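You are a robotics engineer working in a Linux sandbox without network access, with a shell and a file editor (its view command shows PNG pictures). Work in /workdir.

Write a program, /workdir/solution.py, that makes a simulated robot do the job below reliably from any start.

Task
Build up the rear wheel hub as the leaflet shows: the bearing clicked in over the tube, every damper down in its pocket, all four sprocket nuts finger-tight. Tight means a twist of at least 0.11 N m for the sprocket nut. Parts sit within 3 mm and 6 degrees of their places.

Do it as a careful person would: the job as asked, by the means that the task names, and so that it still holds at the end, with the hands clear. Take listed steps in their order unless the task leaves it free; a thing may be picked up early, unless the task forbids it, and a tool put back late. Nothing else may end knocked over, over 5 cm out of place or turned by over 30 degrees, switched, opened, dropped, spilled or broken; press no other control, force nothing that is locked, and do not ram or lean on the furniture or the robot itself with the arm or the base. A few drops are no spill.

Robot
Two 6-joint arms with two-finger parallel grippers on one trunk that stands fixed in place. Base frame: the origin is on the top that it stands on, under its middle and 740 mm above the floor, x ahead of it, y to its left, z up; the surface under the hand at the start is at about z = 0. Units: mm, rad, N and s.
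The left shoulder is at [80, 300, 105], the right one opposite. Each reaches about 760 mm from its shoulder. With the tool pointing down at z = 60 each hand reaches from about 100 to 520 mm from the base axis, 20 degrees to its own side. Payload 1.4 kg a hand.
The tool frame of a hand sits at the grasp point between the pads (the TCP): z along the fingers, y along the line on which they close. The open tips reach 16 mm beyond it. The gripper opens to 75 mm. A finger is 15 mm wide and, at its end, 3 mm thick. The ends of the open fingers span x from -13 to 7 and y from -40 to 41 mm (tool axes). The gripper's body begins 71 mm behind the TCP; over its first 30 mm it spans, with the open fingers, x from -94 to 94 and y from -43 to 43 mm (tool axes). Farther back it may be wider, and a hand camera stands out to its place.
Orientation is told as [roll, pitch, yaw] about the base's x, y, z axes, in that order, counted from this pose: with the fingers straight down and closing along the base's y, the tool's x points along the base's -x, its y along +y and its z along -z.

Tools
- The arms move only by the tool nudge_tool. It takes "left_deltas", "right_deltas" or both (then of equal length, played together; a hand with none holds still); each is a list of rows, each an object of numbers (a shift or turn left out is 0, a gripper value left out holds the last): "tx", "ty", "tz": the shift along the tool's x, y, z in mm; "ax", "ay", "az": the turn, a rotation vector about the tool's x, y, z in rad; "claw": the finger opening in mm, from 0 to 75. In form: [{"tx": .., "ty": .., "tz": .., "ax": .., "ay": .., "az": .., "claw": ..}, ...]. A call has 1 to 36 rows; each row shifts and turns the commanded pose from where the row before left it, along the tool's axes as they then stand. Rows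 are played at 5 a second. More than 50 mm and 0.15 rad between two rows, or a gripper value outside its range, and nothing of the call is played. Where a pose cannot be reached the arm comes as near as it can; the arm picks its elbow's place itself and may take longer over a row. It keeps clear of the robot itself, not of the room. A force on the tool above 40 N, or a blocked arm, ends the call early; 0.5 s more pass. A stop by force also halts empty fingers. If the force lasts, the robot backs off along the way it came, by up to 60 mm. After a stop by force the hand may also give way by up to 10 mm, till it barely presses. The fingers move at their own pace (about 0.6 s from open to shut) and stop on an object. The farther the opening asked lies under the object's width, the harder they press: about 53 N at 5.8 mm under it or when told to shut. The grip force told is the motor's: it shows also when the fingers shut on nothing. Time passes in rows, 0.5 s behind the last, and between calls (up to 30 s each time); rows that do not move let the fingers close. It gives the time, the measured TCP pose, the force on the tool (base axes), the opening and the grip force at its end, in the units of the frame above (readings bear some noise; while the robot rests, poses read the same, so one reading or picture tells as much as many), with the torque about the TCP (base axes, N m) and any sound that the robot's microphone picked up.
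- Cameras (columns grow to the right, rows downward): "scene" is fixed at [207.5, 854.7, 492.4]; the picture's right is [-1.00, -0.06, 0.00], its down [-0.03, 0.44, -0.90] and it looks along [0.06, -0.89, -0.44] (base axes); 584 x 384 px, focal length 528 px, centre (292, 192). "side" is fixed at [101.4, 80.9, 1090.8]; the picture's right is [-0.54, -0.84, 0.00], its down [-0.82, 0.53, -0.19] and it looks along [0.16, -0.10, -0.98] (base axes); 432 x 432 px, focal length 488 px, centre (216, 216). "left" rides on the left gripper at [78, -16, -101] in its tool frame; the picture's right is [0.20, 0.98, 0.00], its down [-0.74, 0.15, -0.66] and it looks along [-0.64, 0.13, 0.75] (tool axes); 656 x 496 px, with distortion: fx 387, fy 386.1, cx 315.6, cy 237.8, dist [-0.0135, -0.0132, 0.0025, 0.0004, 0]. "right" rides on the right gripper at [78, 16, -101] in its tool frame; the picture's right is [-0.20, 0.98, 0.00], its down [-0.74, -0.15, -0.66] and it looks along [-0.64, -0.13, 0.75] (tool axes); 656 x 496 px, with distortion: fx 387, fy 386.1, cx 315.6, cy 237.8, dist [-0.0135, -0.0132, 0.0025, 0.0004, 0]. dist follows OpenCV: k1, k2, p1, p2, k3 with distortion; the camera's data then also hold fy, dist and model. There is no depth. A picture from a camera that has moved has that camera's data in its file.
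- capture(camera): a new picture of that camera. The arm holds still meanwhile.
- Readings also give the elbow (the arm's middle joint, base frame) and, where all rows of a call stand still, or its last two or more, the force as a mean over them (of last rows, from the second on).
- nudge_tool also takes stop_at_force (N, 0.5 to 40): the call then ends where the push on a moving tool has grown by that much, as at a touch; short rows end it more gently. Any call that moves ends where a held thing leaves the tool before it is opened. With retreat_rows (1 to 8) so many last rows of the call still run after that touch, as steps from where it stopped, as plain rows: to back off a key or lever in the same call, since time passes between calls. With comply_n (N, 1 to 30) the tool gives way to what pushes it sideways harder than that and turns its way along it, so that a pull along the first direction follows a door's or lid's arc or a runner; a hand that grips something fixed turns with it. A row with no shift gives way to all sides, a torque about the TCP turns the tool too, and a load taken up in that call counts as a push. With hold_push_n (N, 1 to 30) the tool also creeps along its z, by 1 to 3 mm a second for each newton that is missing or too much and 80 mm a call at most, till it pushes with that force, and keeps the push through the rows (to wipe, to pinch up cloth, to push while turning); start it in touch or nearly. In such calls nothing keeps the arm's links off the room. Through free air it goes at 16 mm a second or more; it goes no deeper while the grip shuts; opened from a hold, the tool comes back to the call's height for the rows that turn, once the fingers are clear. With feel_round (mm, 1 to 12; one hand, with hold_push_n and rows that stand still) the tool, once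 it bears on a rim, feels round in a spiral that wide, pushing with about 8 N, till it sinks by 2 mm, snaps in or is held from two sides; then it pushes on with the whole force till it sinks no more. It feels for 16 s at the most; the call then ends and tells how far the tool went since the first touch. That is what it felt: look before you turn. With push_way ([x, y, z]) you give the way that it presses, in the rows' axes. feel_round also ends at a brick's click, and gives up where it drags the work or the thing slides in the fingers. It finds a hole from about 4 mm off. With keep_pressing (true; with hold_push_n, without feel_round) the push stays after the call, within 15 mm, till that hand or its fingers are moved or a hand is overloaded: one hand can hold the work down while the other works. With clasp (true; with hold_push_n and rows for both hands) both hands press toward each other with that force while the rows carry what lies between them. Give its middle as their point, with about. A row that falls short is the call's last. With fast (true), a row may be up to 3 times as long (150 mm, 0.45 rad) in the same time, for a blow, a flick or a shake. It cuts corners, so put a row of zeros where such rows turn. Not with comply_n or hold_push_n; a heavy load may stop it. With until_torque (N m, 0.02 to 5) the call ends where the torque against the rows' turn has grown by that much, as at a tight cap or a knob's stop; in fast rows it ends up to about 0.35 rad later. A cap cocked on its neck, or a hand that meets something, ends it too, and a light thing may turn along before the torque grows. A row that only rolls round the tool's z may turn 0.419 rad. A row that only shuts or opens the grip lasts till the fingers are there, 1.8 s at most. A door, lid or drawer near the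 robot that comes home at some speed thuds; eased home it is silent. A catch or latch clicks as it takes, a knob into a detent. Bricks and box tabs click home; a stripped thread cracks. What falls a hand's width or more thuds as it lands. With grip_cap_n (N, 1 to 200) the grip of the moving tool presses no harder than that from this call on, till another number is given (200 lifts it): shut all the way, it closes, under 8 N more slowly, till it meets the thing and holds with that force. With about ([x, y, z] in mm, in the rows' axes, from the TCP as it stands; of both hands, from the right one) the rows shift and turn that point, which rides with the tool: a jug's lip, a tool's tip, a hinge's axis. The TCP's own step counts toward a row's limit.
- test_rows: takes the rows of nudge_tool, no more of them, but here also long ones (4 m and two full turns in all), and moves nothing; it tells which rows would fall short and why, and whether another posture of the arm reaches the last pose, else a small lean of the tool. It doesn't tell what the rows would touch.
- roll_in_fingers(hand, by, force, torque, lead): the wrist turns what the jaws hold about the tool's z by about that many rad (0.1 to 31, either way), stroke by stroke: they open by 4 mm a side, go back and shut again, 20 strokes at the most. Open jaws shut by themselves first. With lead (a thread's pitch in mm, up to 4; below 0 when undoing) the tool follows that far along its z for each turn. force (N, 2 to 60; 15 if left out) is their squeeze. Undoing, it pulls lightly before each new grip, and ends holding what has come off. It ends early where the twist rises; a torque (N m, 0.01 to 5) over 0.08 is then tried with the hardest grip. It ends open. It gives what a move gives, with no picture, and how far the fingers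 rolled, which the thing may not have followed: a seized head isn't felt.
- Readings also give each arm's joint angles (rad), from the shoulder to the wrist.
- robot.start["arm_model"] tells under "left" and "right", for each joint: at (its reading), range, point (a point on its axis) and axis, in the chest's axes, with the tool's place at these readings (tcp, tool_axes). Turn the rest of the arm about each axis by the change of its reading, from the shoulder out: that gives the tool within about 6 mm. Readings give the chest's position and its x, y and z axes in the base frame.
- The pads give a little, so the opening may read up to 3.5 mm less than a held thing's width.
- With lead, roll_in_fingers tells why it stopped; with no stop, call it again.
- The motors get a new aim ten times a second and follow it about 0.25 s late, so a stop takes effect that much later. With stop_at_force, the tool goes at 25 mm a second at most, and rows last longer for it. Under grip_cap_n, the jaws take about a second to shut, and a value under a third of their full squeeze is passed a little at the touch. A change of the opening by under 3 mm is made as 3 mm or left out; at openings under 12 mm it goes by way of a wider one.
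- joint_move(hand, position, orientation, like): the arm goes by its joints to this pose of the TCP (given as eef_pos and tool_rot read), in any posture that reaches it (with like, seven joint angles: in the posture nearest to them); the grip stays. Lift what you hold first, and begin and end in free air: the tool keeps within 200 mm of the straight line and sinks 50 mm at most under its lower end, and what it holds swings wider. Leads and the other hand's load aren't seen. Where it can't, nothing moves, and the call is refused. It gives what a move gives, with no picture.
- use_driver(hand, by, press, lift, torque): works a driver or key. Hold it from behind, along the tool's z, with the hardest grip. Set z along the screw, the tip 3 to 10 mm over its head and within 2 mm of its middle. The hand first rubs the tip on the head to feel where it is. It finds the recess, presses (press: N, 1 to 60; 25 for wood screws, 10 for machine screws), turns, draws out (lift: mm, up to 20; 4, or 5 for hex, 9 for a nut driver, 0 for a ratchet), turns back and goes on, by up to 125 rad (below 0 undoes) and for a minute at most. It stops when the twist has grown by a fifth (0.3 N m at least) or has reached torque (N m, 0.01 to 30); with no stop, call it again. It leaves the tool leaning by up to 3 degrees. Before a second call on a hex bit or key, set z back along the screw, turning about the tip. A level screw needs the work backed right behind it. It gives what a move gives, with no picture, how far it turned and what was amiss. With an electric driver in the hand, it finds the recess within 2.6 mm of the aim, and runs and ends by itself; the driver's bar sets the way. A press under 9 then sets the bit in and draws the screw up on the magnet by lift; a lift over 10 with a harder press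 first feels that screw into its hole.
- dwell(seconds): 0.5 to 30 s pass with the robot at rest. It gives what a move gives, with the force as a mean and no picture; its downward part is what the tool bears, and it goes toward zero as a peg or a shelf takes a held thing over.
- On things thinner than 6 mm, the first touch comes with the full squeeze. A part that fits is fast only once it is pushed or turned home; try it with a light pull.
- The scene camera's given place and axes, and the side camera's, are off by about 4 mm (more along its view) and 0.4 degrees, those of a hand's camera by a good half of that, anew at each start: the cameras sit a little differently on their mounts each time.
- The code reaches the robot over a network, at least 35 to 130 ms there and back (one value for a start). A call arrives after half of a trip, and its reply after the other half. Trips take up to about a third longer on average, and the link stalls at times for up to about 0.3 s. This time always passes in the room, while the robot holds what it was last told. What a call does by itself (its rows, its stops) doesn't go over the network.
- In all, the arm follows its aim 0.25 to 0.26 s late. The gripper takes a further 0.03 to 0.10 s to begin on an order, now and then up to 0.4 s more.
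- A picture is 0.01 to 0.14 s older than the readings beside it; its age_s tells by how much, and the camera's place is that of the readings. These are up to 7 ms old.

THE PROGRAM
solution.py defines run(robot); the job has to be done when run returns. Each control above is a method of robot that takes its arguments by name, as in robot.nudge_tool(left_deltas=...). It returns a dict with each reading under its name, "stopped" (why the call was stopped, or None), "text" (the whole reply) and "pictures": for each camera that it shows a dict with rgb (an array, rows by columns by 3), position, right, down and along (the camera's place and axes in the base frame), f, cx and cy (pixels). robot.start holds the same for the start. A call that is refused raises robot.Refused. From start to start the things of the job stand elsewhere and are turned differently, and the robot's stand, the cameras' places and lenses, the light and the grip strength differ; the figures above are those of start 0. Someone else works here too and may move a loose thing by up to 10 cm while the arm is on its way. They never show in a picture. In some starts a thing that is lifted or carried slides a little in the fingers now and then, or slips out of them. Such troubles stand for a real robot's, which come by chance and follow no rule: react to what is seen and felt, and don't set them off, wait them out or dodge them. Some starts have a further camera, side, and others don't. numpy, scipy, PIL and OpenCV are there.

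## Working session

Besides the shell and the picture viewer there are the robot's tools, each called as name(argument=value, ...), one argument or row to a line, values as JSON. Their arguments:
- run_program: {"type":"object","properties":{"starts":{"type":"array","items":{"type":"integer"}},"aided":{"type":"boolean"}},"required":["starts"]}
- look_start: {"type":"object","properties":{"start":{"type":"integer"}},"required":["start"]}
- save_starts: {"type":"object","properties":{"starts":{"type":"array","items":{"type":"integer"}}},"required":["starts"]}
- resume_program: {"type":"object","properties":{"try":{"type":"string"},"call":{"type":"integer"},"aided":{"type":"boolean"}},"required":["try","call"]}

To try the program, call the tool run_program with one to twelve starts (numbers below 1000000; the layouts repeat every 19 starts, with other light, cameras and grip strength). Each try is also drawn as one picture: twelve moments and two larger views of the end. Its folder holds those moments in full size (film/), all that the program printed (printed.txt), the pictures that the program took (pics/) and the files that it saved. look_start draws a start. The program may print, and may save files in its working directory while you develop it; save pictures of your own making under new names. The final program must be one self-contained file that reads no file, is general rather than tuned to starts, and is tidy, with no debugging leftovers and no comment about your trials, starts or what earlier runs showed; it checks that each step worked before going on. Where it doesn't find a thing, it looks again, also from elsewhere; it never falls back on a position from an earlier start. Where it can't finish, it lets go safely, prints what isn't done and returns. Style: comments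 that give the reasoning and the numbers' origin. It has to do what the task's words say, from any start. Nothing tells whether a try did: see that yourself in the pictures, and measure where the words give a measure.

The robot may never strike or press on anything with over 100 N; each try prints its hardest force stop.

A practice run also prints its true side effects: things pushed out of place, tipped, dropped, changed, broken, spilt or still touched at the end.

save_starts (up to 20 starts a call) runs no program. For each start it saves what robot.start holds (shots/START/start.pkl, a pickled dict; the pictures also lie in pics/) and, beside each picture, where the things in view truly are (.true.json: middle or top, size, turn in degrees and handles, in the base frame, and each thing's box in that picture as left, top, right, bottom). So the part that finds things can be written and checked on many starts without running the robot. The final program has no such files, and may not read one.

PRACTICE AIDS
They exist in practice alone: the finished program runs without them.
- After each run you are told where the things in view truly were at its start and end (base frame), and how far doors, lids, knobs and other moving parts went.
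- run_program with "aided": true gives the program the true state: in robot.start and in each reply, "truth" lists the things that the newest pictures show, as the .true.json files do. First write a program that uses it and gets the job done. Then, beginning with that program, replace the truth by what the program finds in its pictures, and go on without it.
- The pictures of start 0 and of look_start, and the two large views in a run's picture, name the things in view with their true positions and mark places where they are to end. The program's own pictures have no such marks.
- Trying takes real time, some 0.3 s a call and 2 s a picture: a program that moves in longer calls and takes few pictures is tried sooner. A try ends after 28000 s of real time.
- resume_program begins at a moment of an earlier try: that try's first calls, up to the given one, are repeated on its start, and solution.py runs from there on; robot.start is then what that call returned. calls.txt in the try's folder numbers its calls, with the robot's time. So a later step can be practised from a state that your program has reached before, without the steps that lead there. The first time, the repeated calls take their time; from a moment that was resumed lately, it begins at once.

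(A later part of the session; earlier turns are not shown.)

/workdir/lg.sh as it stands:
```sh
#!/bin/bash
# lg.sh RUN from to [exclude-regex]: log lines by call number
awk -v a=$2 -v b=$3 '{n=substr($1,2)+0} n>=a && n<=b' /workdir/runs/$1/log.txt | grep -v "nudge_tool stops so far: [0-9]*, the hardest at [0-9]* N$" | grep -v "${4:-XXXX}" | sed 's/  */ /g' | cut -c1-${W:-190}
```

View /workdir/runs/049_start252/film.png

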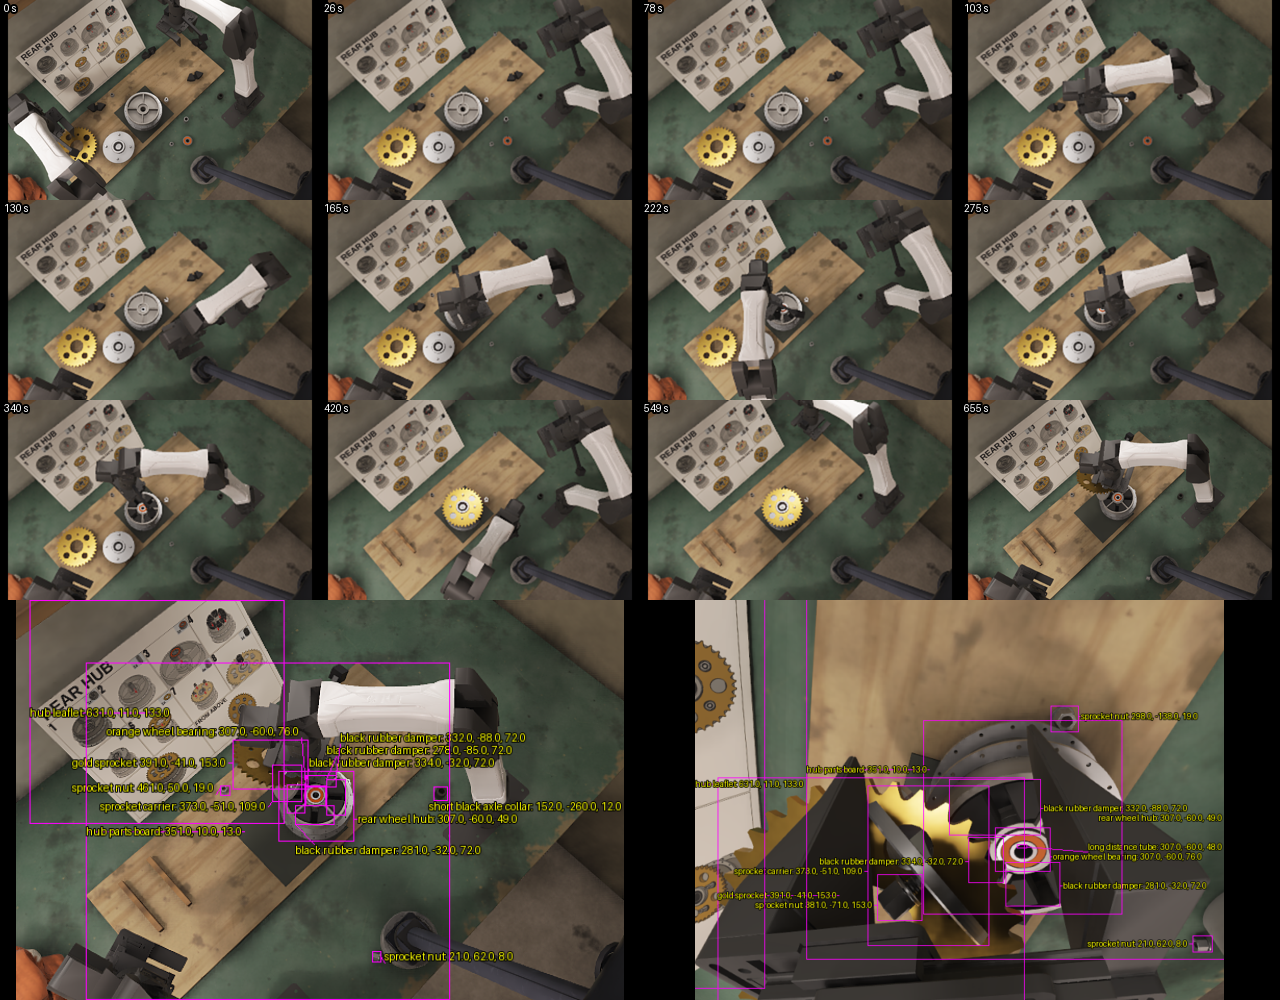

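```bash
cd /workdir && cat src/80_job.py
```

```text
# ---------------------------------------------------------------- the job

ORDER = [TUBE, BEARING] + 4 * [DAMPER] + [CARRIER, SPROCKET] + 4 * [NUT] + [COLLAR]  # as the leaflet numbers them
PITCH = 1.25  # of the M8 studs
NUT_CLEAR, NUT_LIGHT = 23.0, 10.5  # openings: 4 mm off its corners, and some 20 N on its flats


class Job(Eyes):
    def __init__(self, robot):
        super().__init__(robot)
        self.planner, self.to_do, self.plan = Planner(self.room, self.arms), list(ORDER), None

    def build(self):
        while self.to_do:
            self.mount(self.to_do[0])
            self.to_do.pop(0)
            note("save", self, "left%d" % len(self.to_do))

    def mount(self, kind):
        """Gets one part from the table into its place. After a trouble it goes on from wherever the part then is."""
        self.plan, troubled, failures = None, False, 0
        self.planner.failures, self.planner.daring = Counter(), 0.0
        for arm in self.arms:
            arm.barred = []
        for _ in range(16):
            try:
                if troubled:
                    self.recover()
                troubled = False
                if not (self.plan and (self.plan.arm.held or self.plan.part in self.room.assembly)):
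                    self.plan, failures = self.choose(kind), 0
                    self.take(self.plan)
                if self.plan.arm.held:
                    self.plan = self.onward(self.plan, failures > 2)
                    if not self.plan.seats:
                        self.put_down(self.plan)
                        continue
                    (self.start_nut if kind is NUT else self.insert)(self.plan)
                (self.screw if kind is NUT else self.secure)(self.plan)
                return
            except Trouble as trouble:
                note("TROUBLE", trouble)
                print("%s: %s" % (kind.name, trouble))
                troubled, failures = True, failures + 1
                if self.plan:
                    self.planner.failures[self.plan.arm, self.plan.grip] += 1
        raise Stuck("the %s won't get into its place" % kind.name)

    def recover(self):
        """Gets the hands clear, finds out whether they still hold anything, and seeks what was lost."""
        for arm in self.arms:
            if np.abs(arm.goal - own(arm, PARK)).max() < 0.05 and not arm.held:
                continue
            if arm.held in self.room.assembly:
                # A nut that has been turned on its stud would take the carrier along.
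                self.let_go(arm, NUT_CLEAR)
            elif arm.held:
                arm.set_claw(0)
                if arm.opening < 0.55 * self.plan.grip.width:
                    arm.held.pose = arm.tool @ arm.hold
                    self.lost.append(arm.held)
                    self.room.things.remove(arm.held)
                    arm.held = None
            elif arm.reply[arm.name + "_gripper_force"] > 5:
                arm.set_claw(arm.opening + 10)
            arm.back_off(shift(z=25) @ arm.wanted if arm.held else arm.wanted @ shift(z=-25))
        while self.lost:
            thing = self.lost[-1]
            if self.seek([thing.kind], thing.middle) and thing is self.room.base:
                raise Stuck("the %s is nowhere to be seen" % thing.kind.name)
            self.lost.pop()

    def give_up(self):
        """Puts down what a hand holds."""
        try:
            self.lost.clear()
            self.recover()
            if self.plan and self.plan.arm.held:
                self.put_down(self.onward(self.plan, True))
        except Trouble as trouble:
            print("could not put the part down:", trouble)

    def finish(self):
        for arm in self.arms:
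            try:
                self.park(arm)
            except Trouble as trouble:
                print("could not park:", trouble)

    # ---- choosing

    def choose(self, kind):
        room = self.room
        if not room.loose(kind):
            self.seek([kind])
        if not room.loose(kind):
            # It may have been taken for a part of another kind.
            room.things, self.ghosts = room.besides(*room.loose(*RESTS)), []
            self.seek([one for one in self.to_do if one in RESTS or one is kind])
        if not room.loose(kind):
            raise Stuck("no %s is to be found" % kind.name)
        plan = cheapest(filter(None, (self.planner.direct(part) for part in room.loose(kind))))
        # Beyond this cost a plan is at a joint's limit or within 2 mm of something.
        if not plan or plan.cost > 11:
            plan = cheapest(filter(None, [plan] + [self.planner.relayed(part) for part in room.loose(kind)]))
        if not plan:
            part = room.loose(kind)[0]
            if self.planner.daring > 2:
                self.ghosts.append(part)
                self.lose(part, "can't be reached")
            # The arm is soft, and a finger that grazes something by 2 mm slides past it.
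            self.planner.daring += 0.7
            self.see_part(part, self.look_out(part.middle[None], np.ones(1), room.besides(part)))
            raise Trouble("the %s lies awkwardly" % kind.name)
        note("PLAN", kind.name, plan.part.middle.round(), int(tilt_of(plan.part.pose) / DEG), plan.arm.name, "lean", round(plan.grip.lean / DEG), "cost", float(plan.cost), plan.seats, apply(plan.end, kind.middle).round())
        return plan

    def onward(self, plan, anew):
        """The plan for the part as the fingers really hold it. anew: it is to be put down and taken again."""
        arm, part, grip = plan.arm, plan.part, plan.grip
        held = plan.ending(0.0, plan.origin, False)  # back where it came from, unless there is a better place
        held.grip = grip.as_held(arm.hold)
        cost, mouth = self.planner.seating(arm, held.grip, part) if plan.seats and not anew else (np.inf, None)
        if np.isfinite(cost):
            plan = held.ending(cost, mouth, True)
        else:
            self.planner.failures[arm, grip] += plan.seats
            plan = self.planner.putting(part, [held]) or held
        plan.grip = grip
        note("  onward", plan.seats, float(cost), apply(plan.end, part.kind.middle).round(), int(tilt_of(plan.end) / DEG))
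        return plan

    # ---- taking and putting down

    def take(self, plan):
        arm, grip, part = plan.arm, plan.grip, plan.part
        part.pose = part.pose @ plan.symmetry
        for _ in range(3):
            tool = part.pose @ grip.tool
            hover = arm.joints_for(tool @ shift(z=-HOVER))
            self.travel(arm, hover, OPEN if self.room.clearance(arm, hover, OPEN) > 5 else grip.opening)
            self.see_part(part, arm.look())
            grip = self.planner.adapted(plan)
            if not grip:
                raise Trouble("the %s lies otherwise than it seemed" % part.kind.name)
            change = difference(part.pose @ grip.tool, tool)
            if np.linalg.norm(change[:3]) < 15 * DEG and np.linalg.norm(change[3:]) < 10:
                break
        tool = part.pose @ grip.tool
        path = arm.line(tool @ shift(z=-HOVER / 2))
        arm.play(np.vstack([path, path[-1], path[-1]]), {0: grip.opening})
        arm.settle()
        arm.glide(tool, 5.0)
        arm.settle()
        hold, plan.origin = inverse(arm.tool) @ part.pose, part.pose
        arm.set_claw(0)
        note("  took", part.kind.name, arm.opening, difference(arm.tool, tool) * [57, 57, 57, 1, 1, 1])
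        if arm.opening < 3:
            self.ghosts.append(part)
            self.lose(part, "wasn't between the fingers")
        # The pads give by up to 3.5 mm; a nut held by its flange is 4 mm wider.
        if not -5 < arm.opening - grip.width < 4:
            raise Trouble("the fingers didn't close on the %s as they should" % part.kind.name)
        # Closing centres the part between the fingers.
        arm.held, arm.hold = part, shift(y=place(inverse(grip.tool))[1] - place(hold)[1]) @ hold
        for each in self.arms:
            each.heard_click = False
        arm.back_off(shift(z=10) @ tool @ shift(z=12 - HOVER))
        self.see_held(plan, arm.look(), 1.0)

    def let_go(self, arm, opening):
        arm.held.pose, arm.held = arm.tool @ arm.hold, None
        arm.set_claw(opening)

    def put_down(self, plan):
        arm, part = plan.arm, plan.part
        tool = plan.end @ inverse(arm.hold)
        self.travel(arm, arm.joints_for(shift(z=25) @ tool))
        arm.glide(shift(z=9) @ tool, 8.0)
        arm.take_up_lag()
        # Heights are known to about 2 mm here, and the arm is soft.
        arm.glide(shift(z=-2.5) @ tool, 4.0)
        self.let_go(arm, plan.grip.opening)
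        level = apply(plan.end, part.kind.points)[:, 2].min()
        attitude = turn(Z, yaw_of(plan.end)) if tilt_of(plan.end) < 50 * DEG else turn(rotvec(plan.end))
        part.pose = set_on(part.kind, attitude, *apply(plan.end, part.kind.middle)[:2], level)
        part.flat, part.level = True, part.pose[2, 3]
        arm.back_off(tool @ shift(z=-HOVER))

    # ---- getting a part into its seat

    def tool_over(self, plan, height):
        """The tool's pose that holds the part so high over its mouth."""
        return self.room.base.pose @ shift(z=height) @ plan.end @ inverse(plan.arm.hold)

    def approach(self, plan):
        """Brings the held part to 3 mm over its mouth, by pictures that show both."""
        arm = plan.arm
        self.travel(arm, lifted(arm.joints_for(self.tool_over(plan, OVER_MOUTH)), 0.05))
        for heights in ([OVER_MOUTH, 3.0], None):
            view = arm.look()
            self.see_held(plan, view)
            self.see_base(view)
            arm.take_up_lag()
            if heights:
                arm.play(np.vstack([arm.line(self.tool_over(plan, heights[0])), arm.joints_for(self.tool_over(plan, heights[1]))]))
        note("  trim", arm.trim[3:])

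    def peck(self, arm, last, aim, depth):
        """Lifts the part off the last aim, if any, and lowers it to depth below a new one."""
        rise = [] if last is None else [arm.line(shift(z=7) @ last, 5.0), arm.joints_for(shift(z=7) @ aim)]
        arm.play(arm.filled(np.vstack(rise + [arm.joints_for(shift(z=np.r_[3, 3, np.linspace(0.5, -depth, 4)]) @ aim)])))

    def offset(self, plan, view):
        """The step from the mouth to the held part's foot, while that may be touching."""
        foot = shift(*plan.part.kind.middle[:2])
        base = self.fit_base(view, FLEX * plan.arm.lag)
        return difference(view.tool @ plan.arm.hold @ foot, base @ plan.end @ foot)

    def standing(self, plan, least):
        """That step, from a new picture. least: how deep a part must seem to be to count as having entered."""
        arm, kind, view = plan.arm, plan.part.kind, plan.arm.look()
        self.see_held(plan, view)
        step = self.offset(plan, view)
        if arm.lag > 2 and plan.seat.ledge is not None and -step[5] < min(least, 8):
            # The picture tells a small part's distance to 2 mm only. But one that is held up stands on the mouth or its ledge.
            note("   by ray", step[5])
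            step[3:] += arm.raise_hold(np.clip(step[5], -plan.seat.ledge, 0) - step[5])
        note("   stands", step * [57, 57, 57, 1, 1, 1], "lag", float(arm.lag), arm.reply[arm.name + "_contact_force"])
        if tilt_of(inverse(self.room.base.pose @ plan.end) @ arm.wanted @ arm.hold) > 4.5 * DEG:
            raise Trouble("the %s has tipped in the fingers" % kind.name)
        return step

    def turn_held(self, arm, angles, sink=0.0):
        """Turns the held part about its upright middle line, as far as the joints allow."""
        axis = apply(arm.wanted @ arm.hold, arm.held.kind.middle)
        path = arm.joints_for(shift(z=-sink) @ about(axis, turn(Z, angles)) @ arm.wanted)
        able = arm.spare(path) > 0.02
        arm.play(path[able] if able.any() else arm.goal[None])

    def corrected(self, plan, aim, step):
        """The next aim. A fifth of the miss is left, since part of it is chance, and so is a slant of 1.5 degrees."""
        kind, held, mouth = plan.part.kind, aim @ plan.arm.hold, self.room.base.pose @ plan.end
        foot, slant = apply(held, kind.middle * [1, 1, 0]), np.cross(held[:3, 2], mouth[:3, 2])
        turning = unit(slant) * max(np.linalg.norm(slant) - 1.5 * DEG, 0) - 0.7 * step[2] * Z * (kind in (DAMPER, CARRIER, SPROCKET))
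        return shift(*-0.8 * step[3:5], mouth[2, 3] - foot[2]) @ about(foot, turn(turning)) @ aim

    def insert(self, plan):
        """Each move ends up to a millimetre off, more than most seats allow. So it pecks, looks and corrects."""
        arm, seat = plan.arm, plan.seat
        twist = seat.twist * np.array([1, 2, 3, 2, 1, 0, -1, -2, -3, -2, -1, 0]) / 3
        self.approach(plan)
        last, aim = None, self.tool_over(plan, 0)
        # The pictures may err alike each time. So after three misses it tries all round, first away from the camera.
        away = unit((place(aim) - place(aim @ inverse(arm.fingers))) * [1, 1, 0])
        for probe in [0 * away] * 2 + list(1.6 * turn(Z, np.arange(9) * 135 * DEG)[:, :3, :3] @ away):
            for stage, (depth, least) in enumerate(seat.stages):
                if stage:
                    arm.glide(shift(z=-depth) @ aim, 3.0)
                else:
                    self.peck(arm, last, aim, depth)
                step = self.standing(plan, least)
                entered = -step[5] > least
                if not entered and np.linalg.norm(step[3:5]) < 2.2:
                    # Turned to and fro on a rim, a part rolls toward the hole's middle.
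                    self.turn_held(arm, twist)
                    entered = -self.standing(plan, least)[5] > least
                if not entered:
                    break
            else:
                self.room.assembly.append(plan.part)
                self.let_go(arm, plan.grip.width + 7)
                self.withdraw(arm, seat.entry + OVER_MOUTH)
                return
            last, aim = aim, self.corrected(plan, aim, step - np.r_[0, 0, 0, probe])
        raise Trouble("the %s doesn't go in" % plan.part.kind.name)

    def withdraw(self, arm, height):
        arm.back_off(shift(z=height) @ arm.wanted)
        arm.play(arm.filled([lifted(arm.goal, 0.08)] * 3), {0: OPEN})

    # ---- getting it home

    def secure(self, plan):
        """Makes sure that the part has gone home."""
        plan.part.pose = self.room.base.pose @ shift(z=-plan.seat.depth) @ plan.end
        # Black parts, and the tube deep in its bore, show too badly in their seats.
        (self.secure_by_feel if plan.part.kind in (TUBE, DAMPER, COLLAR) else self.secure_by_sight)(plan)
        self.take_as_home(plan)

    def secure_by_feel(self, plan):
        high = plan.seat.depth - plan.seat.enough
        for beyond in (8, 12, 15):
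            high = self.press(plan, high, beyond)
            if high < -5:
                self.room.assembly.remove(plan.part)
                self.lose(plan.part, "isn't in its seat")
            if high < 1.8:
                return
        raise Stuck("the %s is stuck short of its place" % plan.part.kind.name)

    def secure_by_sight(self, plan):
        part, felt = plan.part, None
        for presses in range(3):
            high, tilt = self.see_seated(plan)
            if part.kind is BEARING:
                # Before its click it stands 2.2 mm high, so without the sound the picture must be clear about it.
                clicked = any(arm.heard_click for arm in self.arms)
                home = clicked and (high or 0) < 2.5 or presses > 0 and high is not None and high < 0.6
            else:
                home = high is not None and high < 1.8 and tilt < 3.5 * DEG or felt is not None and abs(felt) < 1.8
            if home:
                return
            if presses == 2 or high is not None and tilt > 7 * DEG:
                break
            felt = self.press(plan, plan.seat.depth - plan.seat.enough if high is None else high, 21 if part.kind is BEARING else 8)
        self.room.assembly.remove(part)
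        part.flat = False
        raise Trouble("the %s is stuck short of its place" % part.kind.name)

    def take_as_home(self, plan):
        room, part, below = self.room, plan.part, self.room.base
        part.pose = below.pose @ shift(z=-plan.seat.depth) @ plan.end
        if part.kind is CARRIER:
            room.base, part.level = part, below.level + place(plan.end)[2] - plan.seat.depth
        elif part.kind is SPROCKET:
            room.things.remove(part)
            room.assembly.remove(part)
            below.kind = WHEEL

    def press(self, plan, high, beyond):
        """Pushes on a part's top with the fingertips. Returns how far above home they find it.

        high: how far above home it may stand. beyond: by how many mm the command may pass the tips; each adds 1.7 N.
        """
        way = self.planner.pressing(plan)
        if not way:
            raise Trouble("the %s can't be pressed" % plan.part.kind.name)
        arm, tool, over = way.arm, way.end @ way.grip.tool, max(high, 0) + 6
        self.planner.failures[arm, way.grip] += 1
        self.travel(arm, lifted(arm.joints_for(shift(z=over) @ self.room.base.pose @ tool), 0.04), way.grip.opening)
        arm.glide(shift(z=over) @ self.room.base.pose @ tool, 6.0)
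        self.see_base(arm.look())
        arm.take_up_lag()
        aim = self.room.base.pose @ tool
        arm.play(arm.joints_for(shift(z=[over, over]) @ aim))
        depth = min(beyond, 12) - max(high, 0)
        while True:
            arm.glide(shift(z=-depth) @ aim, 3.0)
            note("  press", float(depth), float(arm.lag), arm.reply[arm.name + "_contact_force"], arm.heard_click)
            if arm.heard_click or depth > beyond - 1 or arm.lag > beyond:
                break
            depth = min(depth + (3 if arm.lag > 4 else 8), beyond)
        view = arm.look()
        # The tips touch some 0.8 mm before their outline does.
        high = place(view.tool)[2] - place(self.fit_base(view, FLEX * arm.lag) @ tool)[2] - 0.8
        note("  felt", float(high), way.arm.name, round(way.grip.lean / DEG))
        self.withdraw(arm, depth + over)
        return high

    # ---- the nuts

    def start_nut(self, plan):
        """Stands the nut on its stud, where it drops by 4 mm if it is well centred, and starts its thread."""
        arm, seat = plan.arm, plan.seat
        self.approach(plan)
        last, aim = None, self.tool_over(plan, 0)
        for _ in range(14):
            self.peck(arm, last, aim, seat.entry)
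            step = self.standing(plan, seat.enough)
            if -step[5] > seat.enough or np.linalg.norm(step[3:5]) < 1.5:
                if self.thread_takes(plan):
                    return self.let_go(arm, NUT_CLEAR)
                # So it stood on top of the stud, however deep it seemed.
                step[3:] += arm.raise_hold(-step[5])
            last, aim = aim, self.corrected(plan, aim, step)
        raise Trouble("the nut doesn't take the thread")

    def thread_takes(self, plan):
        """Turns the nut under a push of some 8 N, and tells whether it then stays on its stud under a pull of 12 N."""
        arm = plan.arm
        self.room.assembly.append(plan.part)
        self.turn_held(arm, -np.arange(1, 16) * 7 * DEG, np.clip(5 - arm.lag, 0, 3))
        view = arm.look()
        before = inverse(view.tool) @ self.fit_base(view, FLEX * arm.lag)
        arm.glide(shift(z=arm.lag + 7.5) @ arm.wanted, 4.0)
        view = arm.look()
        plan.part.pose, carried_along = view.tool @ arm.hold, view.tool @ before
        mouth = place(carried_along @ plan.end)
        # The carrier only lies in the hub, so a nut in its thread may lift it at that side.
        tips = turn(unit(np.cross(mouth - place(carried_along), Z)), np.array([0, 1.5, 3, 4.5]) * DEG)
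        left_behind = slid(WHEEL.shape, self.room.base.pose, view.behind([plan.part]), 24, 2.0)[1]
        after = likeliest(WHEEL.shape, [*about(mouth, tips) @ carried_along, left_behind], view, [0.02, 0.02, 0.03, 3, 3, 3]).pose
        parted = np.linalg.norm(np.cross(place(after @ plan.end) - mouth, unit(mouth - place(view.pose))))
        note("   pulled", float(parted), "lag", float(arm.lag))
        # Across the line of sight, the thread's play and the pads give under 1 mm, and a free hand moves by 4 mm or more.
        if parted < 2.2:
            arm.glide(shift(z=-5.5) @ arm.wanted, 4.0)
            return True
        self.room.assembly.remove(plan.part)
        return False

    def back_to_nut(self, plan, depth):
        """Sets the open fingers around a nut that was left on its stud. Returns how far down that it is."""
        arm = plan.arm
        self.travel(arm, lifted(arm.joints_for(self.room.base.pose @ shift(z=16 - depth) @ plan.end @ plan.grip.tool), 0.03), NUT_CLEAR + 3)
        depth = self.nut_depth(plan, depth)
        if depth is None:
            self.room.assembly.remove(plan.part)
            self.lose(plan.part, "has come off its stud")
        onto = self.room.base.pose @ shift(z=-depth) @ plan.end @ plan.grip.tool
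        arm.glide(shift(z=14) @ onto)
        arm.settle()
        arm.glide(onto, 4.0)
        return depth

    def screw(self, plan):
        """Runs the nut down in strokes, fast while it is well above the sprocket, and tightens it."""
        seat, nut = plan.seat, plan.part
        depth = np.clip(place(self.room.base.pose @ plan.end)[2] - place(nut.pose)[2], 2.5, seat.depth)
        if np.linalg.norm(place(nut.pose @ plan.grip.tool) - place(plan.arm.wanted)) > 14:
            self.plan = plan = self.planner.regripping(plan) or plan
            depth = self.back_to_nut(plan, depth)
        arm, grip = plan.arm, plan.grip
        arm.trim, free, gain = np.zeros(6), 0.04, 0.0
        for _ in range(22):
            seen = self.nut_depth(plan, depth + gain)
            stalled = gain > 0 and seen is not None and seen - depth < 0.3 * gain
            depth = depth + gain if seen is None else seen
            nut.pose = self.room.base.pose @ shift(z=-depth) @ plan.end
            here = nut.pose @ turn(Z, yaw_of(inverse(nut.pose) @ arm.wanted @ inverse(grip.tool)))
            rooms = turning_room(arm, grip, here, (0, -1))
            back, fore = (np.cumprod(way[1:] > np.minimum(way[:-1], 0.035)).sum() * TURN_STEPS[1] for way in (np.roll(rooms[::-1], 1), rooms))
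            if back + fore < 45 * DEG:
                raise Trouble("there is no room to turn the nut")
            # A light grip that meets the seat slips over the nut's corners; only a full one can tighten it.
            fast = depth < seat.depth - 0.7 and not stalled

            def turned(angles, lead, sink=0.0):
                return arm.joints_for(here @ shift(z=-sink - lead * (angles + back) / (2 * np.pi)) @ turn(Z, -angles) @ grip.tool)

            backs = np.linspace(0, -back, int(back / 0.4) + 2)[1:]
            # Two rows pass before the fingers close, since the hand swings some millimetres wide and comes to rest late.
            arm.play(np.vstack([arm.goal, turned(np.r_[backs, [-back] * 3], 0)]), {0: NUT_CLEAR, len(backs) + 3: NUT_LIGHT * fast}, fast=True)
            if arm.opening < (NUT_LIGHT + 0.6 if fast else 7):
                raise Trouble("the fingers have missed the nut")
            fores = np.linspace(-back, fore, int((back + fore) / (0.4 if fast else 0.12)) + 2)[1:]
            options = {"fast": True, "until_torque": 0.3} if fast else {"until_torque": 0.15}
            gain = PITCH * (back + fore) / (2 * np.pi)
            # One that stays at the top of its stud hasn't found the thread, and gets a push.
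            if arm.play(turned(np.r_[fores, fore], PITCH, 4.0 * (stalled and depth < 7)), **options):
                free = np.clip(arm.twist, 0.02, 0.07) if fast else free
                note("  stroke", round(back / DEG), round(fore / DEG), fast, arm.opening, arm.twist)
            elif self.tighten(plan, free):
                depth = self.nut_depth(plan, seat.depth - 1)
                arm.set_claw(NUT_CLEAR)
                if depth is not None and depth < seat.depth - 1.5:
                    raise Trouble("the nut jams on its stud")
                nut.pose = self.room.base.pose @ shift(z=-seat.depth) @ plan.end
                return self.withdraw(arm, 16)
        raise Trouble("the nut doesn't come tight")

    def tighten(self, plan, free):
        """Goes on in small steps, and tells whether the nut is tight. free: the twist that is read while it spins.

        The task asks for 0.11 N m. The wheel starts to turn along on its mat at about 0.3 N m.
        """
        arm, start, opening = plan.arm, self.fit_base(plan.arm.look()), plan.arm.opening
        for _ in range(7):
            axis = place(arm.wanted @ inverse(plan.grip.tool))
            path = arm.joints_for(about(axis, turn(Z, [-0.06, -0.06])) @ arm.wanted)
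            if arm.spare(path).min() < 0.0:
                return False
            arm.play(path)
            twist, along = arm.twist - free, -yaw_of(inverse(start) @ self.fit_base(arm.look()))
            note("  tighten", arm.twist, "free", free, "along", float(along / DEG), arm.opening)
            # A nut that forces the full grip apart, or drags the wheel round, won't take much more.
            if twist > 0.22 or twist > 0.14 and (arm.opening > opening + 0.6 or along > 3 * DEG):
                return True
            if along > 6 * DEG:
                break
        return False


def run(robot):
    job = Job(robot)
    try:
        job.survey(ORDER)
        note("save", job, "survey")
        job.build()
    except Exception as trouble:  # whatever stops the job, the hands are to end empty and clear
        note(__import__("traceback").format_exc())
        print("stopped: %s. Not done: %s." % (trouble, ", ".join(kind.name for kind in job.to_do)))
        job.give_up()
    job.finish()
```

```bash
cd /workdir && W=210 ./lg.sh 049_start252 366 470 "test_rows"
```

```text
[366 1518s] base wheel 0.61 106 [-0. -0.05 -0.18 0.28 0.48 0.49]
[366 1518s] nut depth 9.09 guess 9.1 0.76 0.8 12.5 0.03
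[368 1562s] stroke 240 0 True 12.5 0.0
[369 1566s] base wheel 0.63 109 [-0.01 -0.04 -0.03 0.06 0.02 0.62]
[369 1566s] nut depth 9.7 guess 9.93 0.78 0.83 12.5 0.0
[371 1621s] stroke 240 0 True 12.5 0.08
[372 1623s] base wheel 0.69 119 [-0.03 -0.04 0.06 0.22 0.47 0.31]
[372 1624s] nut depth 10.88 guess 10.53 0.75 0.84 12.5 0.08
[374 1685s] stroke 240 0 True 12.4 0.0
[375 1688s] base wheel 0.7 120 [ 0.05 -0.04 0.39 0.38 0.33 0.74]
[375 1688s] nut depth 11.7 guess 11.71 0.81 0.84 12.4 0.0
[377 1783s] > nudge_tool stopped in row 27 (left hand): the torque grew by the amount asked; the commanded pose is now the measured one
[378 1785s] base wheel 0.79 102 [ 0.01 0.03 0.52 -2.07 0.05 0.62]
[380 1796s] base wheel 0.78 100 [ 0. -0.01 -1.2 -2.76 -0.43 0.78]
[380 1796s] tighten 0.11 free 0.02 along 1.72 11.9
[382 1805s] base wheel 0.77 105 [ 0.03 -0. -1.31 -2.72 -0.72 0.57]
[382 1805s] tighten 0.2 free 0.02 along 1.84 11.9
[384 1813s] base wheel 0.75 109 [ 0.04 -0.02 -1.29 -2.32 -0.15 0.69]
[384 1814s] tighten 0.19 free 0.02 along 1.82 11.8
[385 1823s] > nudge_tool stopped in row 2 (left hand): the held thing left the tool; the commanded pose is now the measured one
[385 1823s] TROUBLE stopped in row 2 (left hand): the held thing left the tool; the commanded pose is now the measured one
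[391 1843s] base wheel 0.75 126 [ 0.1 0. 0.13 -2.97 0.35 0.44]
[391 1844s] nut depth 12.22 guess 11.7 0.71 0.82 26.0 0.0
[395 1851s] base wheel 0.71 118 [ 0.12 -0.03 -0.25 -1.94 -1.21 0.76]
[395 1851s] nut depth 12.5 guess 12.22 0.74 0.85 26.0 -0.06
[397 1867s] > nudge_tool stopped in row 3 (left hand): the torque grew by the amount asked; the commanded pose is now the measured one
[398 1869s] base wheel 0.69 116 [ 0.15 -0.04 -1.94 0.07 -1. 0.6 ]
[400 1879s] base wheel 0.7 118 [ 0.14 -0.06 -2.1 0.44 -1.21 0.77]
[400 1879s] tighten 0.36 free 0.04 along 0.16 12.4
[401 1882s] base wheel 0.7 117 [ 0.14 -0.05 -2.13 0.41 -1.28 0.75]
[401 1883s] nut depth 12.6 guess 11.2 0.71 0.8 12.4 0.36
[405 1894s] checkpoint left4
[405 1894s] PLAN nut [ 481. -337. 18.] 0 right lean 0 cost 2.99 True [ 32. -32. 48.]
[410 1909s] board 0.89 35 [ 2.41 -2.65 -0. ]
[410 1909s] see nut (75, 0.82, True, array([ 0.32, -0.08, 1.87, 0.58, 1.64, -0.88]), 'z', 11.125519015344357)
[414 1920s] took nut 15.5 [ 0.04 -0.15 0. -0.41 -0.84 -2.09]
[417 1926s] wide 0.32 -6 0.37 -> 0.41 13 0.5
[417 1926s] held nut 0.32 -6 0.37 [ 0.68 0.59 1.16 -3.34 1.19 0.14] 15.5
[417 1926s] TROUBLE the nut doesn't show in the fingers
[420 1933s] onward True 6.95 [ 32. -32. 48.] 0
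[423 1942s] wide 0.24 -10 0.34 -> 0.45 36 0.59
[423 1942s] held nut 0.45 36 0.59 [-3.35 -1.64 4.86 -4.45 -0.27 -0.76] 15.5
[423 1942s] base wheel 0.74 124 [ 0.1 -0.01 0.46 0.56 -1.47 1.38]
[425 1948s] wide 0.46 31 0.57 -> 0.49 44 0.62
[425 1948s] held nut 0.46 31 0.57 [-0.05 -1.23 2.03 -0.13 0.03 0.06] 15.5
[425 1948s] base wheel 0.72 119 [ 0.14 -0.02 -0.2 0.57 -0.19 1.71]
[425 1948s] trim [-2.49 1.53 0.91]
[427 1959s] wide 0.52 39 0.61 -> 0.65 55 0.68
[427 1959s] held nut 0.52 39 0.61 [ 0.56 -3.27 0.69 -0.18 0.09 0. ] 15.5
[427 1959s] base wheel 0.75 126 [ 0.33 -0.19 0.16 -1.13 0.77 0.93]
[427 1959s] stands [ 1.15 3.17 -0.74 0.74 -1.53 -3.55] lag 3.99 [0.9, 1.8, 9.0]
[428 1985s] > nudge_tool stopped in row 15 (right hand): the force on the tool passed its limit at 156 N (the readings are from after the stop); the commanded pose is now the measured one
[428 1985s] TROUBLE stopped in row 15 (right hand): the force on the tool passed its limit at 156 N (the readings are from after the stop); the commanded pose is now the measured one
[429 1991s] > nudge_tool heard: thud
[433 1995s] base wheel 0.22 16 [ 0.03 0.02 -1.05 -1.22 1.82 -0.03]
[433 1995s] base wheel 0.26 21 [-0.25 -0.41 3.01 -7.44 -1.78 -0.7 ]
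[433 1995s] TROUBLE the wheel isn't where it was
[464 2029s] > nudge_tool stopped in row 6 (right hand): the force on the tool passed its limit at 40 N (the readings are from after the stop); the commanded pose is now the measured one
[464 2029s] TROUBLE stopped in row 6 (right hand): the force on the tool passed its limit at 40 N (the readings are from after the stop); the commanded pose is now the measured one
```

```bash
cd /workdir && cat src/40_arm.py
```

```text
# ---------------------------------------------------------------- the arms
# The readings are some degrees and up to 20 mm off. An arm's errors are modelled as a shift and a turn of
# its base, an offset in each joint, sag under the links' weight, and a shift and a turn of the camera.
# All poses outside this class are true ones, in a frame in which the table is level at z = 0.

ERROR_SPREAD = np.repeat([0.02, 15.0, 0.05, 0.02, 0.006, 2.5], [3, 3, 6, 3, 3, 3])
ROW_SHIFT, ROW_TURN = 40.0, 0.14  # nudge_tool allows 50 mm and 0.15 rad in a row


class Trouble(Exception):
    """Something didn't go as planned; the step goes on from a new look."""


def step_pose(step):
    return moved(np.eye(4), step)


def weight_moments(q):
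    """What the shoulder, the elbow and the wrist bear, in kg m, from rough guesses of the links' masses."""
    wrist = 0.016 + 0.16 * np.sin(q[..., 1:4].sum(-1))
    elbow = wrist + 0.4 * np.sin(q[..., 1] + q[..., 2] - FOREARM_BEND)
    return np.stack([elbow + 0.74 * np.sin(q[..., 1]), elbow, wrist], -1)


class Arm:
    def __init__(self, robot, name):
        self.robot, self.name, self.side = robot, name, 1 if name == "left" else -1
        self.take(robot.start)
        self.aim, self.trim, self.goal = self.told, np.zeros(6), self.joints
        self.mount = inverse(self.told) @ camera_pose(robot.start["pictures"][name])
        self.fingers = inverse(self.mount)  # the tool's pose in the camera's frame
        self.casts = [colour_cast(robot.start["pictures"][name])]
        self.errors = np.zeros(len(ERROR_SPREAD))
        self.bias = np.zeros(3)  # a further shift that holds only where the hand now is
        self.held, self.hold = None, None  # the thing in the fingers, and its pose in the tool's frame
        self.heard_click = False
        self.barred = []  # joint angles that the robot wouldn't go to

    def take(self, reply):
        self.reply = reply
        self.told = shift(*reply[self.name + "_eef_pos"])
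        self.told[:3, :3] = Rotation.from_euler("xyz", reply[self.name + "_tool_rot"]).as_matrix() @ TOOL_DOWN[:3, :3]
        self.joints = backward(self.side, self.told)
        self.opening, self.twist = reply[self.name + "_gripper_width"], reply[self.name + "_ft_torque"][2]

    # ---- the model

    def footing(self, errors):
        return shift(*arm_base(self.side) + self.bias) @ step_pose(errors[:6]) @ shift(*-arm_base(self.side))

    @staticmethod
    def slack(q, errors):
        slack = np.zeros_like(q) + errors[6:12]
        slack[..., 1:4] += errors[12:15] * weight_moments(q)
        return slack

    def camera_at(self, q, errors=None):
        errors = self.errors if errors is None else errors
        return self.footing(errors) @ forward(self.side, q + self.slack(q, errors)) @ step_pose(errors[15:]) @ self.mount

    def tool_at(self, q):
        return self.camera_at(q) @ self.fingers

    def links(self, q):
        return apply(self.footing(self.errors), arm_points(self.side, q + self.slack(q, self.errors)))

    def joints_for(self, tool):
        hand = step_pose(self.errors[15:]) @ self.mount @ self.fingers
        true = q = backward(self.side, inverse(self.footing(self.errors)) @ tool @ inverse(hand))
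        for _ in range(3):
            q = true - self.slack(q, self.errors)
        # A stretched elbow stands for "out of reach", whatever its offset.
        q[..., 2] = np.where(true[..., 2] < LOWER[2] - 0.05, true[..., 2], q[..., 2])
        return q

    @property
    def tool(self):
        return self.tool_at(self.joints)

    @property
    def wanted(self):
        """The tool pose that the last move was meant to end in."""
        return self.tool_at(self.goal)

    @property
    def lag(self):
        """How far the tool stays above that pose, as it does when something holds it up."""
        return self.tool[2, 3] - self.wanted[2, 3]

    def raise_hold(self, rise):
        """Takes the held part to be higher by rise, along the camera's line of sight. Returns that shift."""
        ray = place(self.hold) - place(inverse(self.fingers))
        step = ray * rise / (self.tool[2, :3] @ ray)
        self.hold = shift(*step) @ self.hold
        return self.tool[:3, :3] @ step

    def spare(self, q):
        """The joints' room. The robot heeds their readings, but it is their true angles that meet the stops."""
        return np.minimum(joint_room(q), joint_room(q + self.slack(q, self.errors)) + 0.01)

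    def leeway(self, q):
        """That room, but none near angles that are barred."""
        return self.spare(q) * (np.abs(q[..., None, :] - np.reshape(self.barred, (-1, 6))).max(-1) > 0.2).all(-1)

    # ---- moving

    def rows_to(self, path):
        poses = np.array([self.aim] + [moved(pose, self.trim) for pose in forward(self.side, path)])
        steps = inverse(poses[:-1]) @ poses[1:]
        values = np.c_[place(steps), rotvec(steps)].tolist()
        return [dict(zip(("tx", "ty", "tz", "ax", "ay", "az"), row)) for row in values], poses[1:]

    def filled(self, corners, step=ROW_SHIFT):
        """Joint angles from the present goal through the corners, a row apart."""
        path = [self.goal]
        for corner in corners:
            fine = np.linspace(path[-1], corner, 61)
            moves = difference(forward(self.side, fine[1:]), forward(self.side, fine[:-1]))
            size = np.maximum(np.linalg.norm(moves[:, :3], axis=1) / ROW_TURN, np.linalg.norm(moves[:, 3:], axis=1) / step)
            along = np.r_[0, np.cumsum(size + 1e-9)]
            marks = np.linspace(0, along[-1], int(along[-1]) + 2)[1:]
            path += list(np.stack([np.interp(marks, along, joint) for joint in fine.T], 1))
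        return np.array(path[1:])

    def play(self, path, claws=None, **options):
        """Plays one row for each set of joint angles. claws maps row numbers to openings.

        Returns False if it ended early at the torque asked for.
        """
        rows, poses = self.rows_to(path)
        for number, claw in (claws or {}).items():
            rows[number]["claw"] = float(np.clip(claw, 0, OPEN))
        for first in range(0, len(rows), 36):
            try:
                self.take(self.robot.nudge_tool(**{self.name + "_deltas": rows[first:first + 36]}, **options))
            except self.robot.Refused as refusal:
                raise Trouble(str(refusal))
            last = min(first + 36, len(rows)) - 1
            self.aim, self.goal = poses[last], path[last]
            self.heard_click |= "snap" in self.reply["text"]
            if self.reply["stopped"] or "out of reach" in self.reply["text"]:
                self.anchor()
                if "torque grew" in self.reply["text"]:
                    return False
                self.barred.append(self.joints)
                raise Trouble(self.reply["stopped"] or "the %s hand can't get there" % self.name)
        return True

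    def anchor(self):
        """A stop sets the robot's command to where the tool is. After a row that fell short, a joint move on the spot does."""
        if not self.reply["stopped"]:
            position, orientation, like = (self.reply[self.name + key] for key in ("_eef_pos", "_tool_rot", "_joint angles"))
            with suppress(self.robot.Refused):
                self.take(self.robot.joint_move(hand=self.name, position=position, orientation=orientation, like=like))
        self.aim, self.trim, self.goal = self.told, np.zeros(6), self.joints

    def can_play(self, path):
        """Asks the robot, which knows its own body better than the room's model does."""
        rows = self.rows_to(path[::-1][::len(path) // 37 + 1][::-1])[0]
        try:
            return "every row is in reach" in self.robot.test_rows(**{self.name + "_deltas": rows})["text"]
        except self.robot.Refused:
            return False

    def line(self, tool, step=15.0):
        """Joint angles along the straight way from the wanted pose to another."""
        start = self.wanted
        move = difference(tool, start)
        count = int(max(np.linalg.norm(move[:3]) / (0.9 * ROW_TURN), np.linalg.norm(move[3:]) / step)) + 1
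        return self.joints_for(np.array([moved(start, move * (k + 1) / count) for k in range(count)]))

    def glide(self, tool, step=15.0, **options):
        self.play(self.line(tool, step), **options)

    def set_claw(self, opening, **options):
        self.play(np.array([self.goal] * 2), {0: opening}, **options)

    def back_off(self, tool):
        """Glides toward a pose as far as the joints allow, and gains what then lacks of its height by the shoulder.

        If the robot's own body is in that way, it tries straight up, and then the shoulder alone.
        """
        for end in (tool, shift(z=tool[2, 3] - self.wanted[2, 3]) @ self.wanted, self.wanted):
            path = self.line(end, 7.0)
            path = np.vstack([self.goal, path[np.cumprod(self.spare(path) > min(0.02, self.spare(self.goal))).astype(bool)]])
            swings = lifted(path[-1], np.arange(1, 16)[:, None] * 0.018)
            path = np.vstack([path, swings[self.tool_at(swings)[:, 2, 3] < tool[2, 3] + 3]])[int(len(path) > 1):]
            if self.can_play(path):
                self.play(path)
                break

    def find_command(self):
        """The robot's command is known only as a sum of steps. In free air the tool rests within 0.5 degrees and 4 mm of it."""
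        off = difference(self.told, self.aim).reshape(2, 3)
        sizes = np.linalg.norm(off, axis=1) + 1e-9
        self.aim = moved(self.aim, (off * (1 - 0.7 * np.minimum([0.5 * DEG, 4.0] / sizes, 1))[:, None]).ravel())

    def take_up_lag(self):
        """Shifts the commands from now on by as much as the tool trails them in free air."""
        self.trim[3:] = place(self.aim) - place(self.told)

    def settle(self, within=0.8):
        """Trims the command until the tool is where it is wanted. The joints stick by up to a millimetre."""
        for _ in range(3):
            # Friction reads as up to 0.3 N m. More is a touch far behind the fingertips.
            if np.linalg.norm(self.reply[self.name + "_ft_torque"]) > 1.2:
                self.barred.append(self.goal)
                raise Trouble("the %s hand bears on something" % self.name)
            error = difference(forward(self.side, self.goal), self.told)
            if np.linalg.norm(error[3:5]) < within and abs(error[5]) < 2 * within:
                return
            self.trim = self.trim + 0.7 * error
            self.play(self.goal[None])

    def look(self):
        picture = self.robot.capture(camera=self.name)["pictures"][self.name]
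        self.told = camera_pose(picture) @ inverse(self.mount)
        self.joints = backward(self.side, self.told)
        self.casts.append(colour_cast(picture))
        return HandView(self, picture)


class HandView(View):
    def __init__(self, arm, picture):
        super().__init__(picture, None, np.median(arm.casts, axis=0))
        self.arm, self.joints, self.finger_solids = arm, arm.joints, finger_solids(arm.opening)
        self.behind([])

    def behind(self, things):
        """Brings the camera's pose up to date, and counts the fingers and these things as in the way."""
        self.pose = self.arm.camera_at(self.joints)
        self.tool = self.pose @ self.arm.fingers
        self.hide_behind([(self.finger_solids, self.tool)] + [(thing.kind.screen, thing.pose) for thing in things])
        self.seams = np.vstack([np.zeros((0, 2, 3))] + [apply(thing.pose, thing.kind.seams) for thing in things])
        return self

    def taken_from(self, joints):
        """The view as it would be from other joint angles, for telling what it would show."""
        other = copy.copy(self)
        other.joints = joints
        return other


class Calibration:
    """Both arms' errors, from sightings of things that stand level at a known height."""

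    def __init__(self, arms):
        self.arms, self.sightings = arms, []

    def add(self, view, landmark, fit, blur=1.0):
        # What the model leaves unexplained: about 0.1 degrees and 0.4 mm at the tool, times blur.
        lever = np.eye(6)
        lever[3:, :3] = np.cross(np.eye(3), place(fit.pose) - place(view.tool)).T
        noise = lever @ np.diag(np.repeat([0.1 * DEG * blur, 0.4 * blur], 3) ** 2) @ lever.T
        weight = np.linalg.solve(np.eye(6) + fit.information @ noise, fit.information)
        root = np.linalg.cholesky((weight + weight.T) / 2 + 1e-8 * np.eye(6)).T
        self.sightings.append((view.arm, view.joints, landmark, inverse(view.pose) @ fit.pose, root))

    def solve(self):
        """Finds the errors by least squares, and shifts and turns the landmarks on their levels along with them."""
        arms, joints, marks, seen, roots = zip(*self.sightings)
        joints, seen, roots = np.array(joints), np.array(seen), np.array(roots)
        landmarks, count = list(dict.fromkeys(marks)), len(ERROR_SPREAD)
        which, starts = np.array([landmarks.index(mark) for mark in marks]), np.array([mark.pose for mark in landmarks])
        owned = [np.array([owner is arm for owner in arms]) for arm in self.arms]
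        spread = np.r_[ERROR_SPREAD, ERROR_SPREAD, np.tile([50.0, 50.0, 0.5], len(landmarks))]

        def landmark_poses(values):
            x, y, yaw = values[2 * count:].reshape(-1, 3).T
            return shift(x, y) @ starts @ turn(Z, yaw)

        def misfits(values):
            cameras = np.zeros_like(seen)
            for k, (arm, own) in enumerate(zip(self.arms, owned)):
                if own.any():
                    cameras[own] = arm.camera_at(joints[own], values[k * count:(k + 1) * count])
            return np.einsum("nij,nj->ni", roots, difference(cameras @ seen, landmark_poses(values)[which]))

        values = np.r_[self.arms[0].errors, self.arms[1].errors, np.zeros(3 * len(landmarks))]
        for _ in range(6):
            errors = misfits(values)
            rates = np.stack([(misfits(values + 1e-3 * step) - errors) / 1e-3 for step in np.diag(spread)], -1)
            # Cauchy weights, so that a false sighting or a thing that was moved does no harm.
            sizes = (errors ** 2).sum(1)
            weights = 1 / np.sqrt(1 + sizes / max(12.0, np.median(sizes)))
            rates, errors = (rates * weights[:, None, None]).reshape(-1, len(values)), (errors * weights[:, None]).ravel()
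            values -= spread * np.linalg.solve(rates.T @ rates + np.eye(len(values)), rates.T @ errors + values / spread)
        for k, arm in enumerate(self.arms):
            arm.errors = values[k * count:(k + 1) * count]
        for landmark, pose in zip(landmarks, landmark_poses(values)):
            landmark.pose = pose
```

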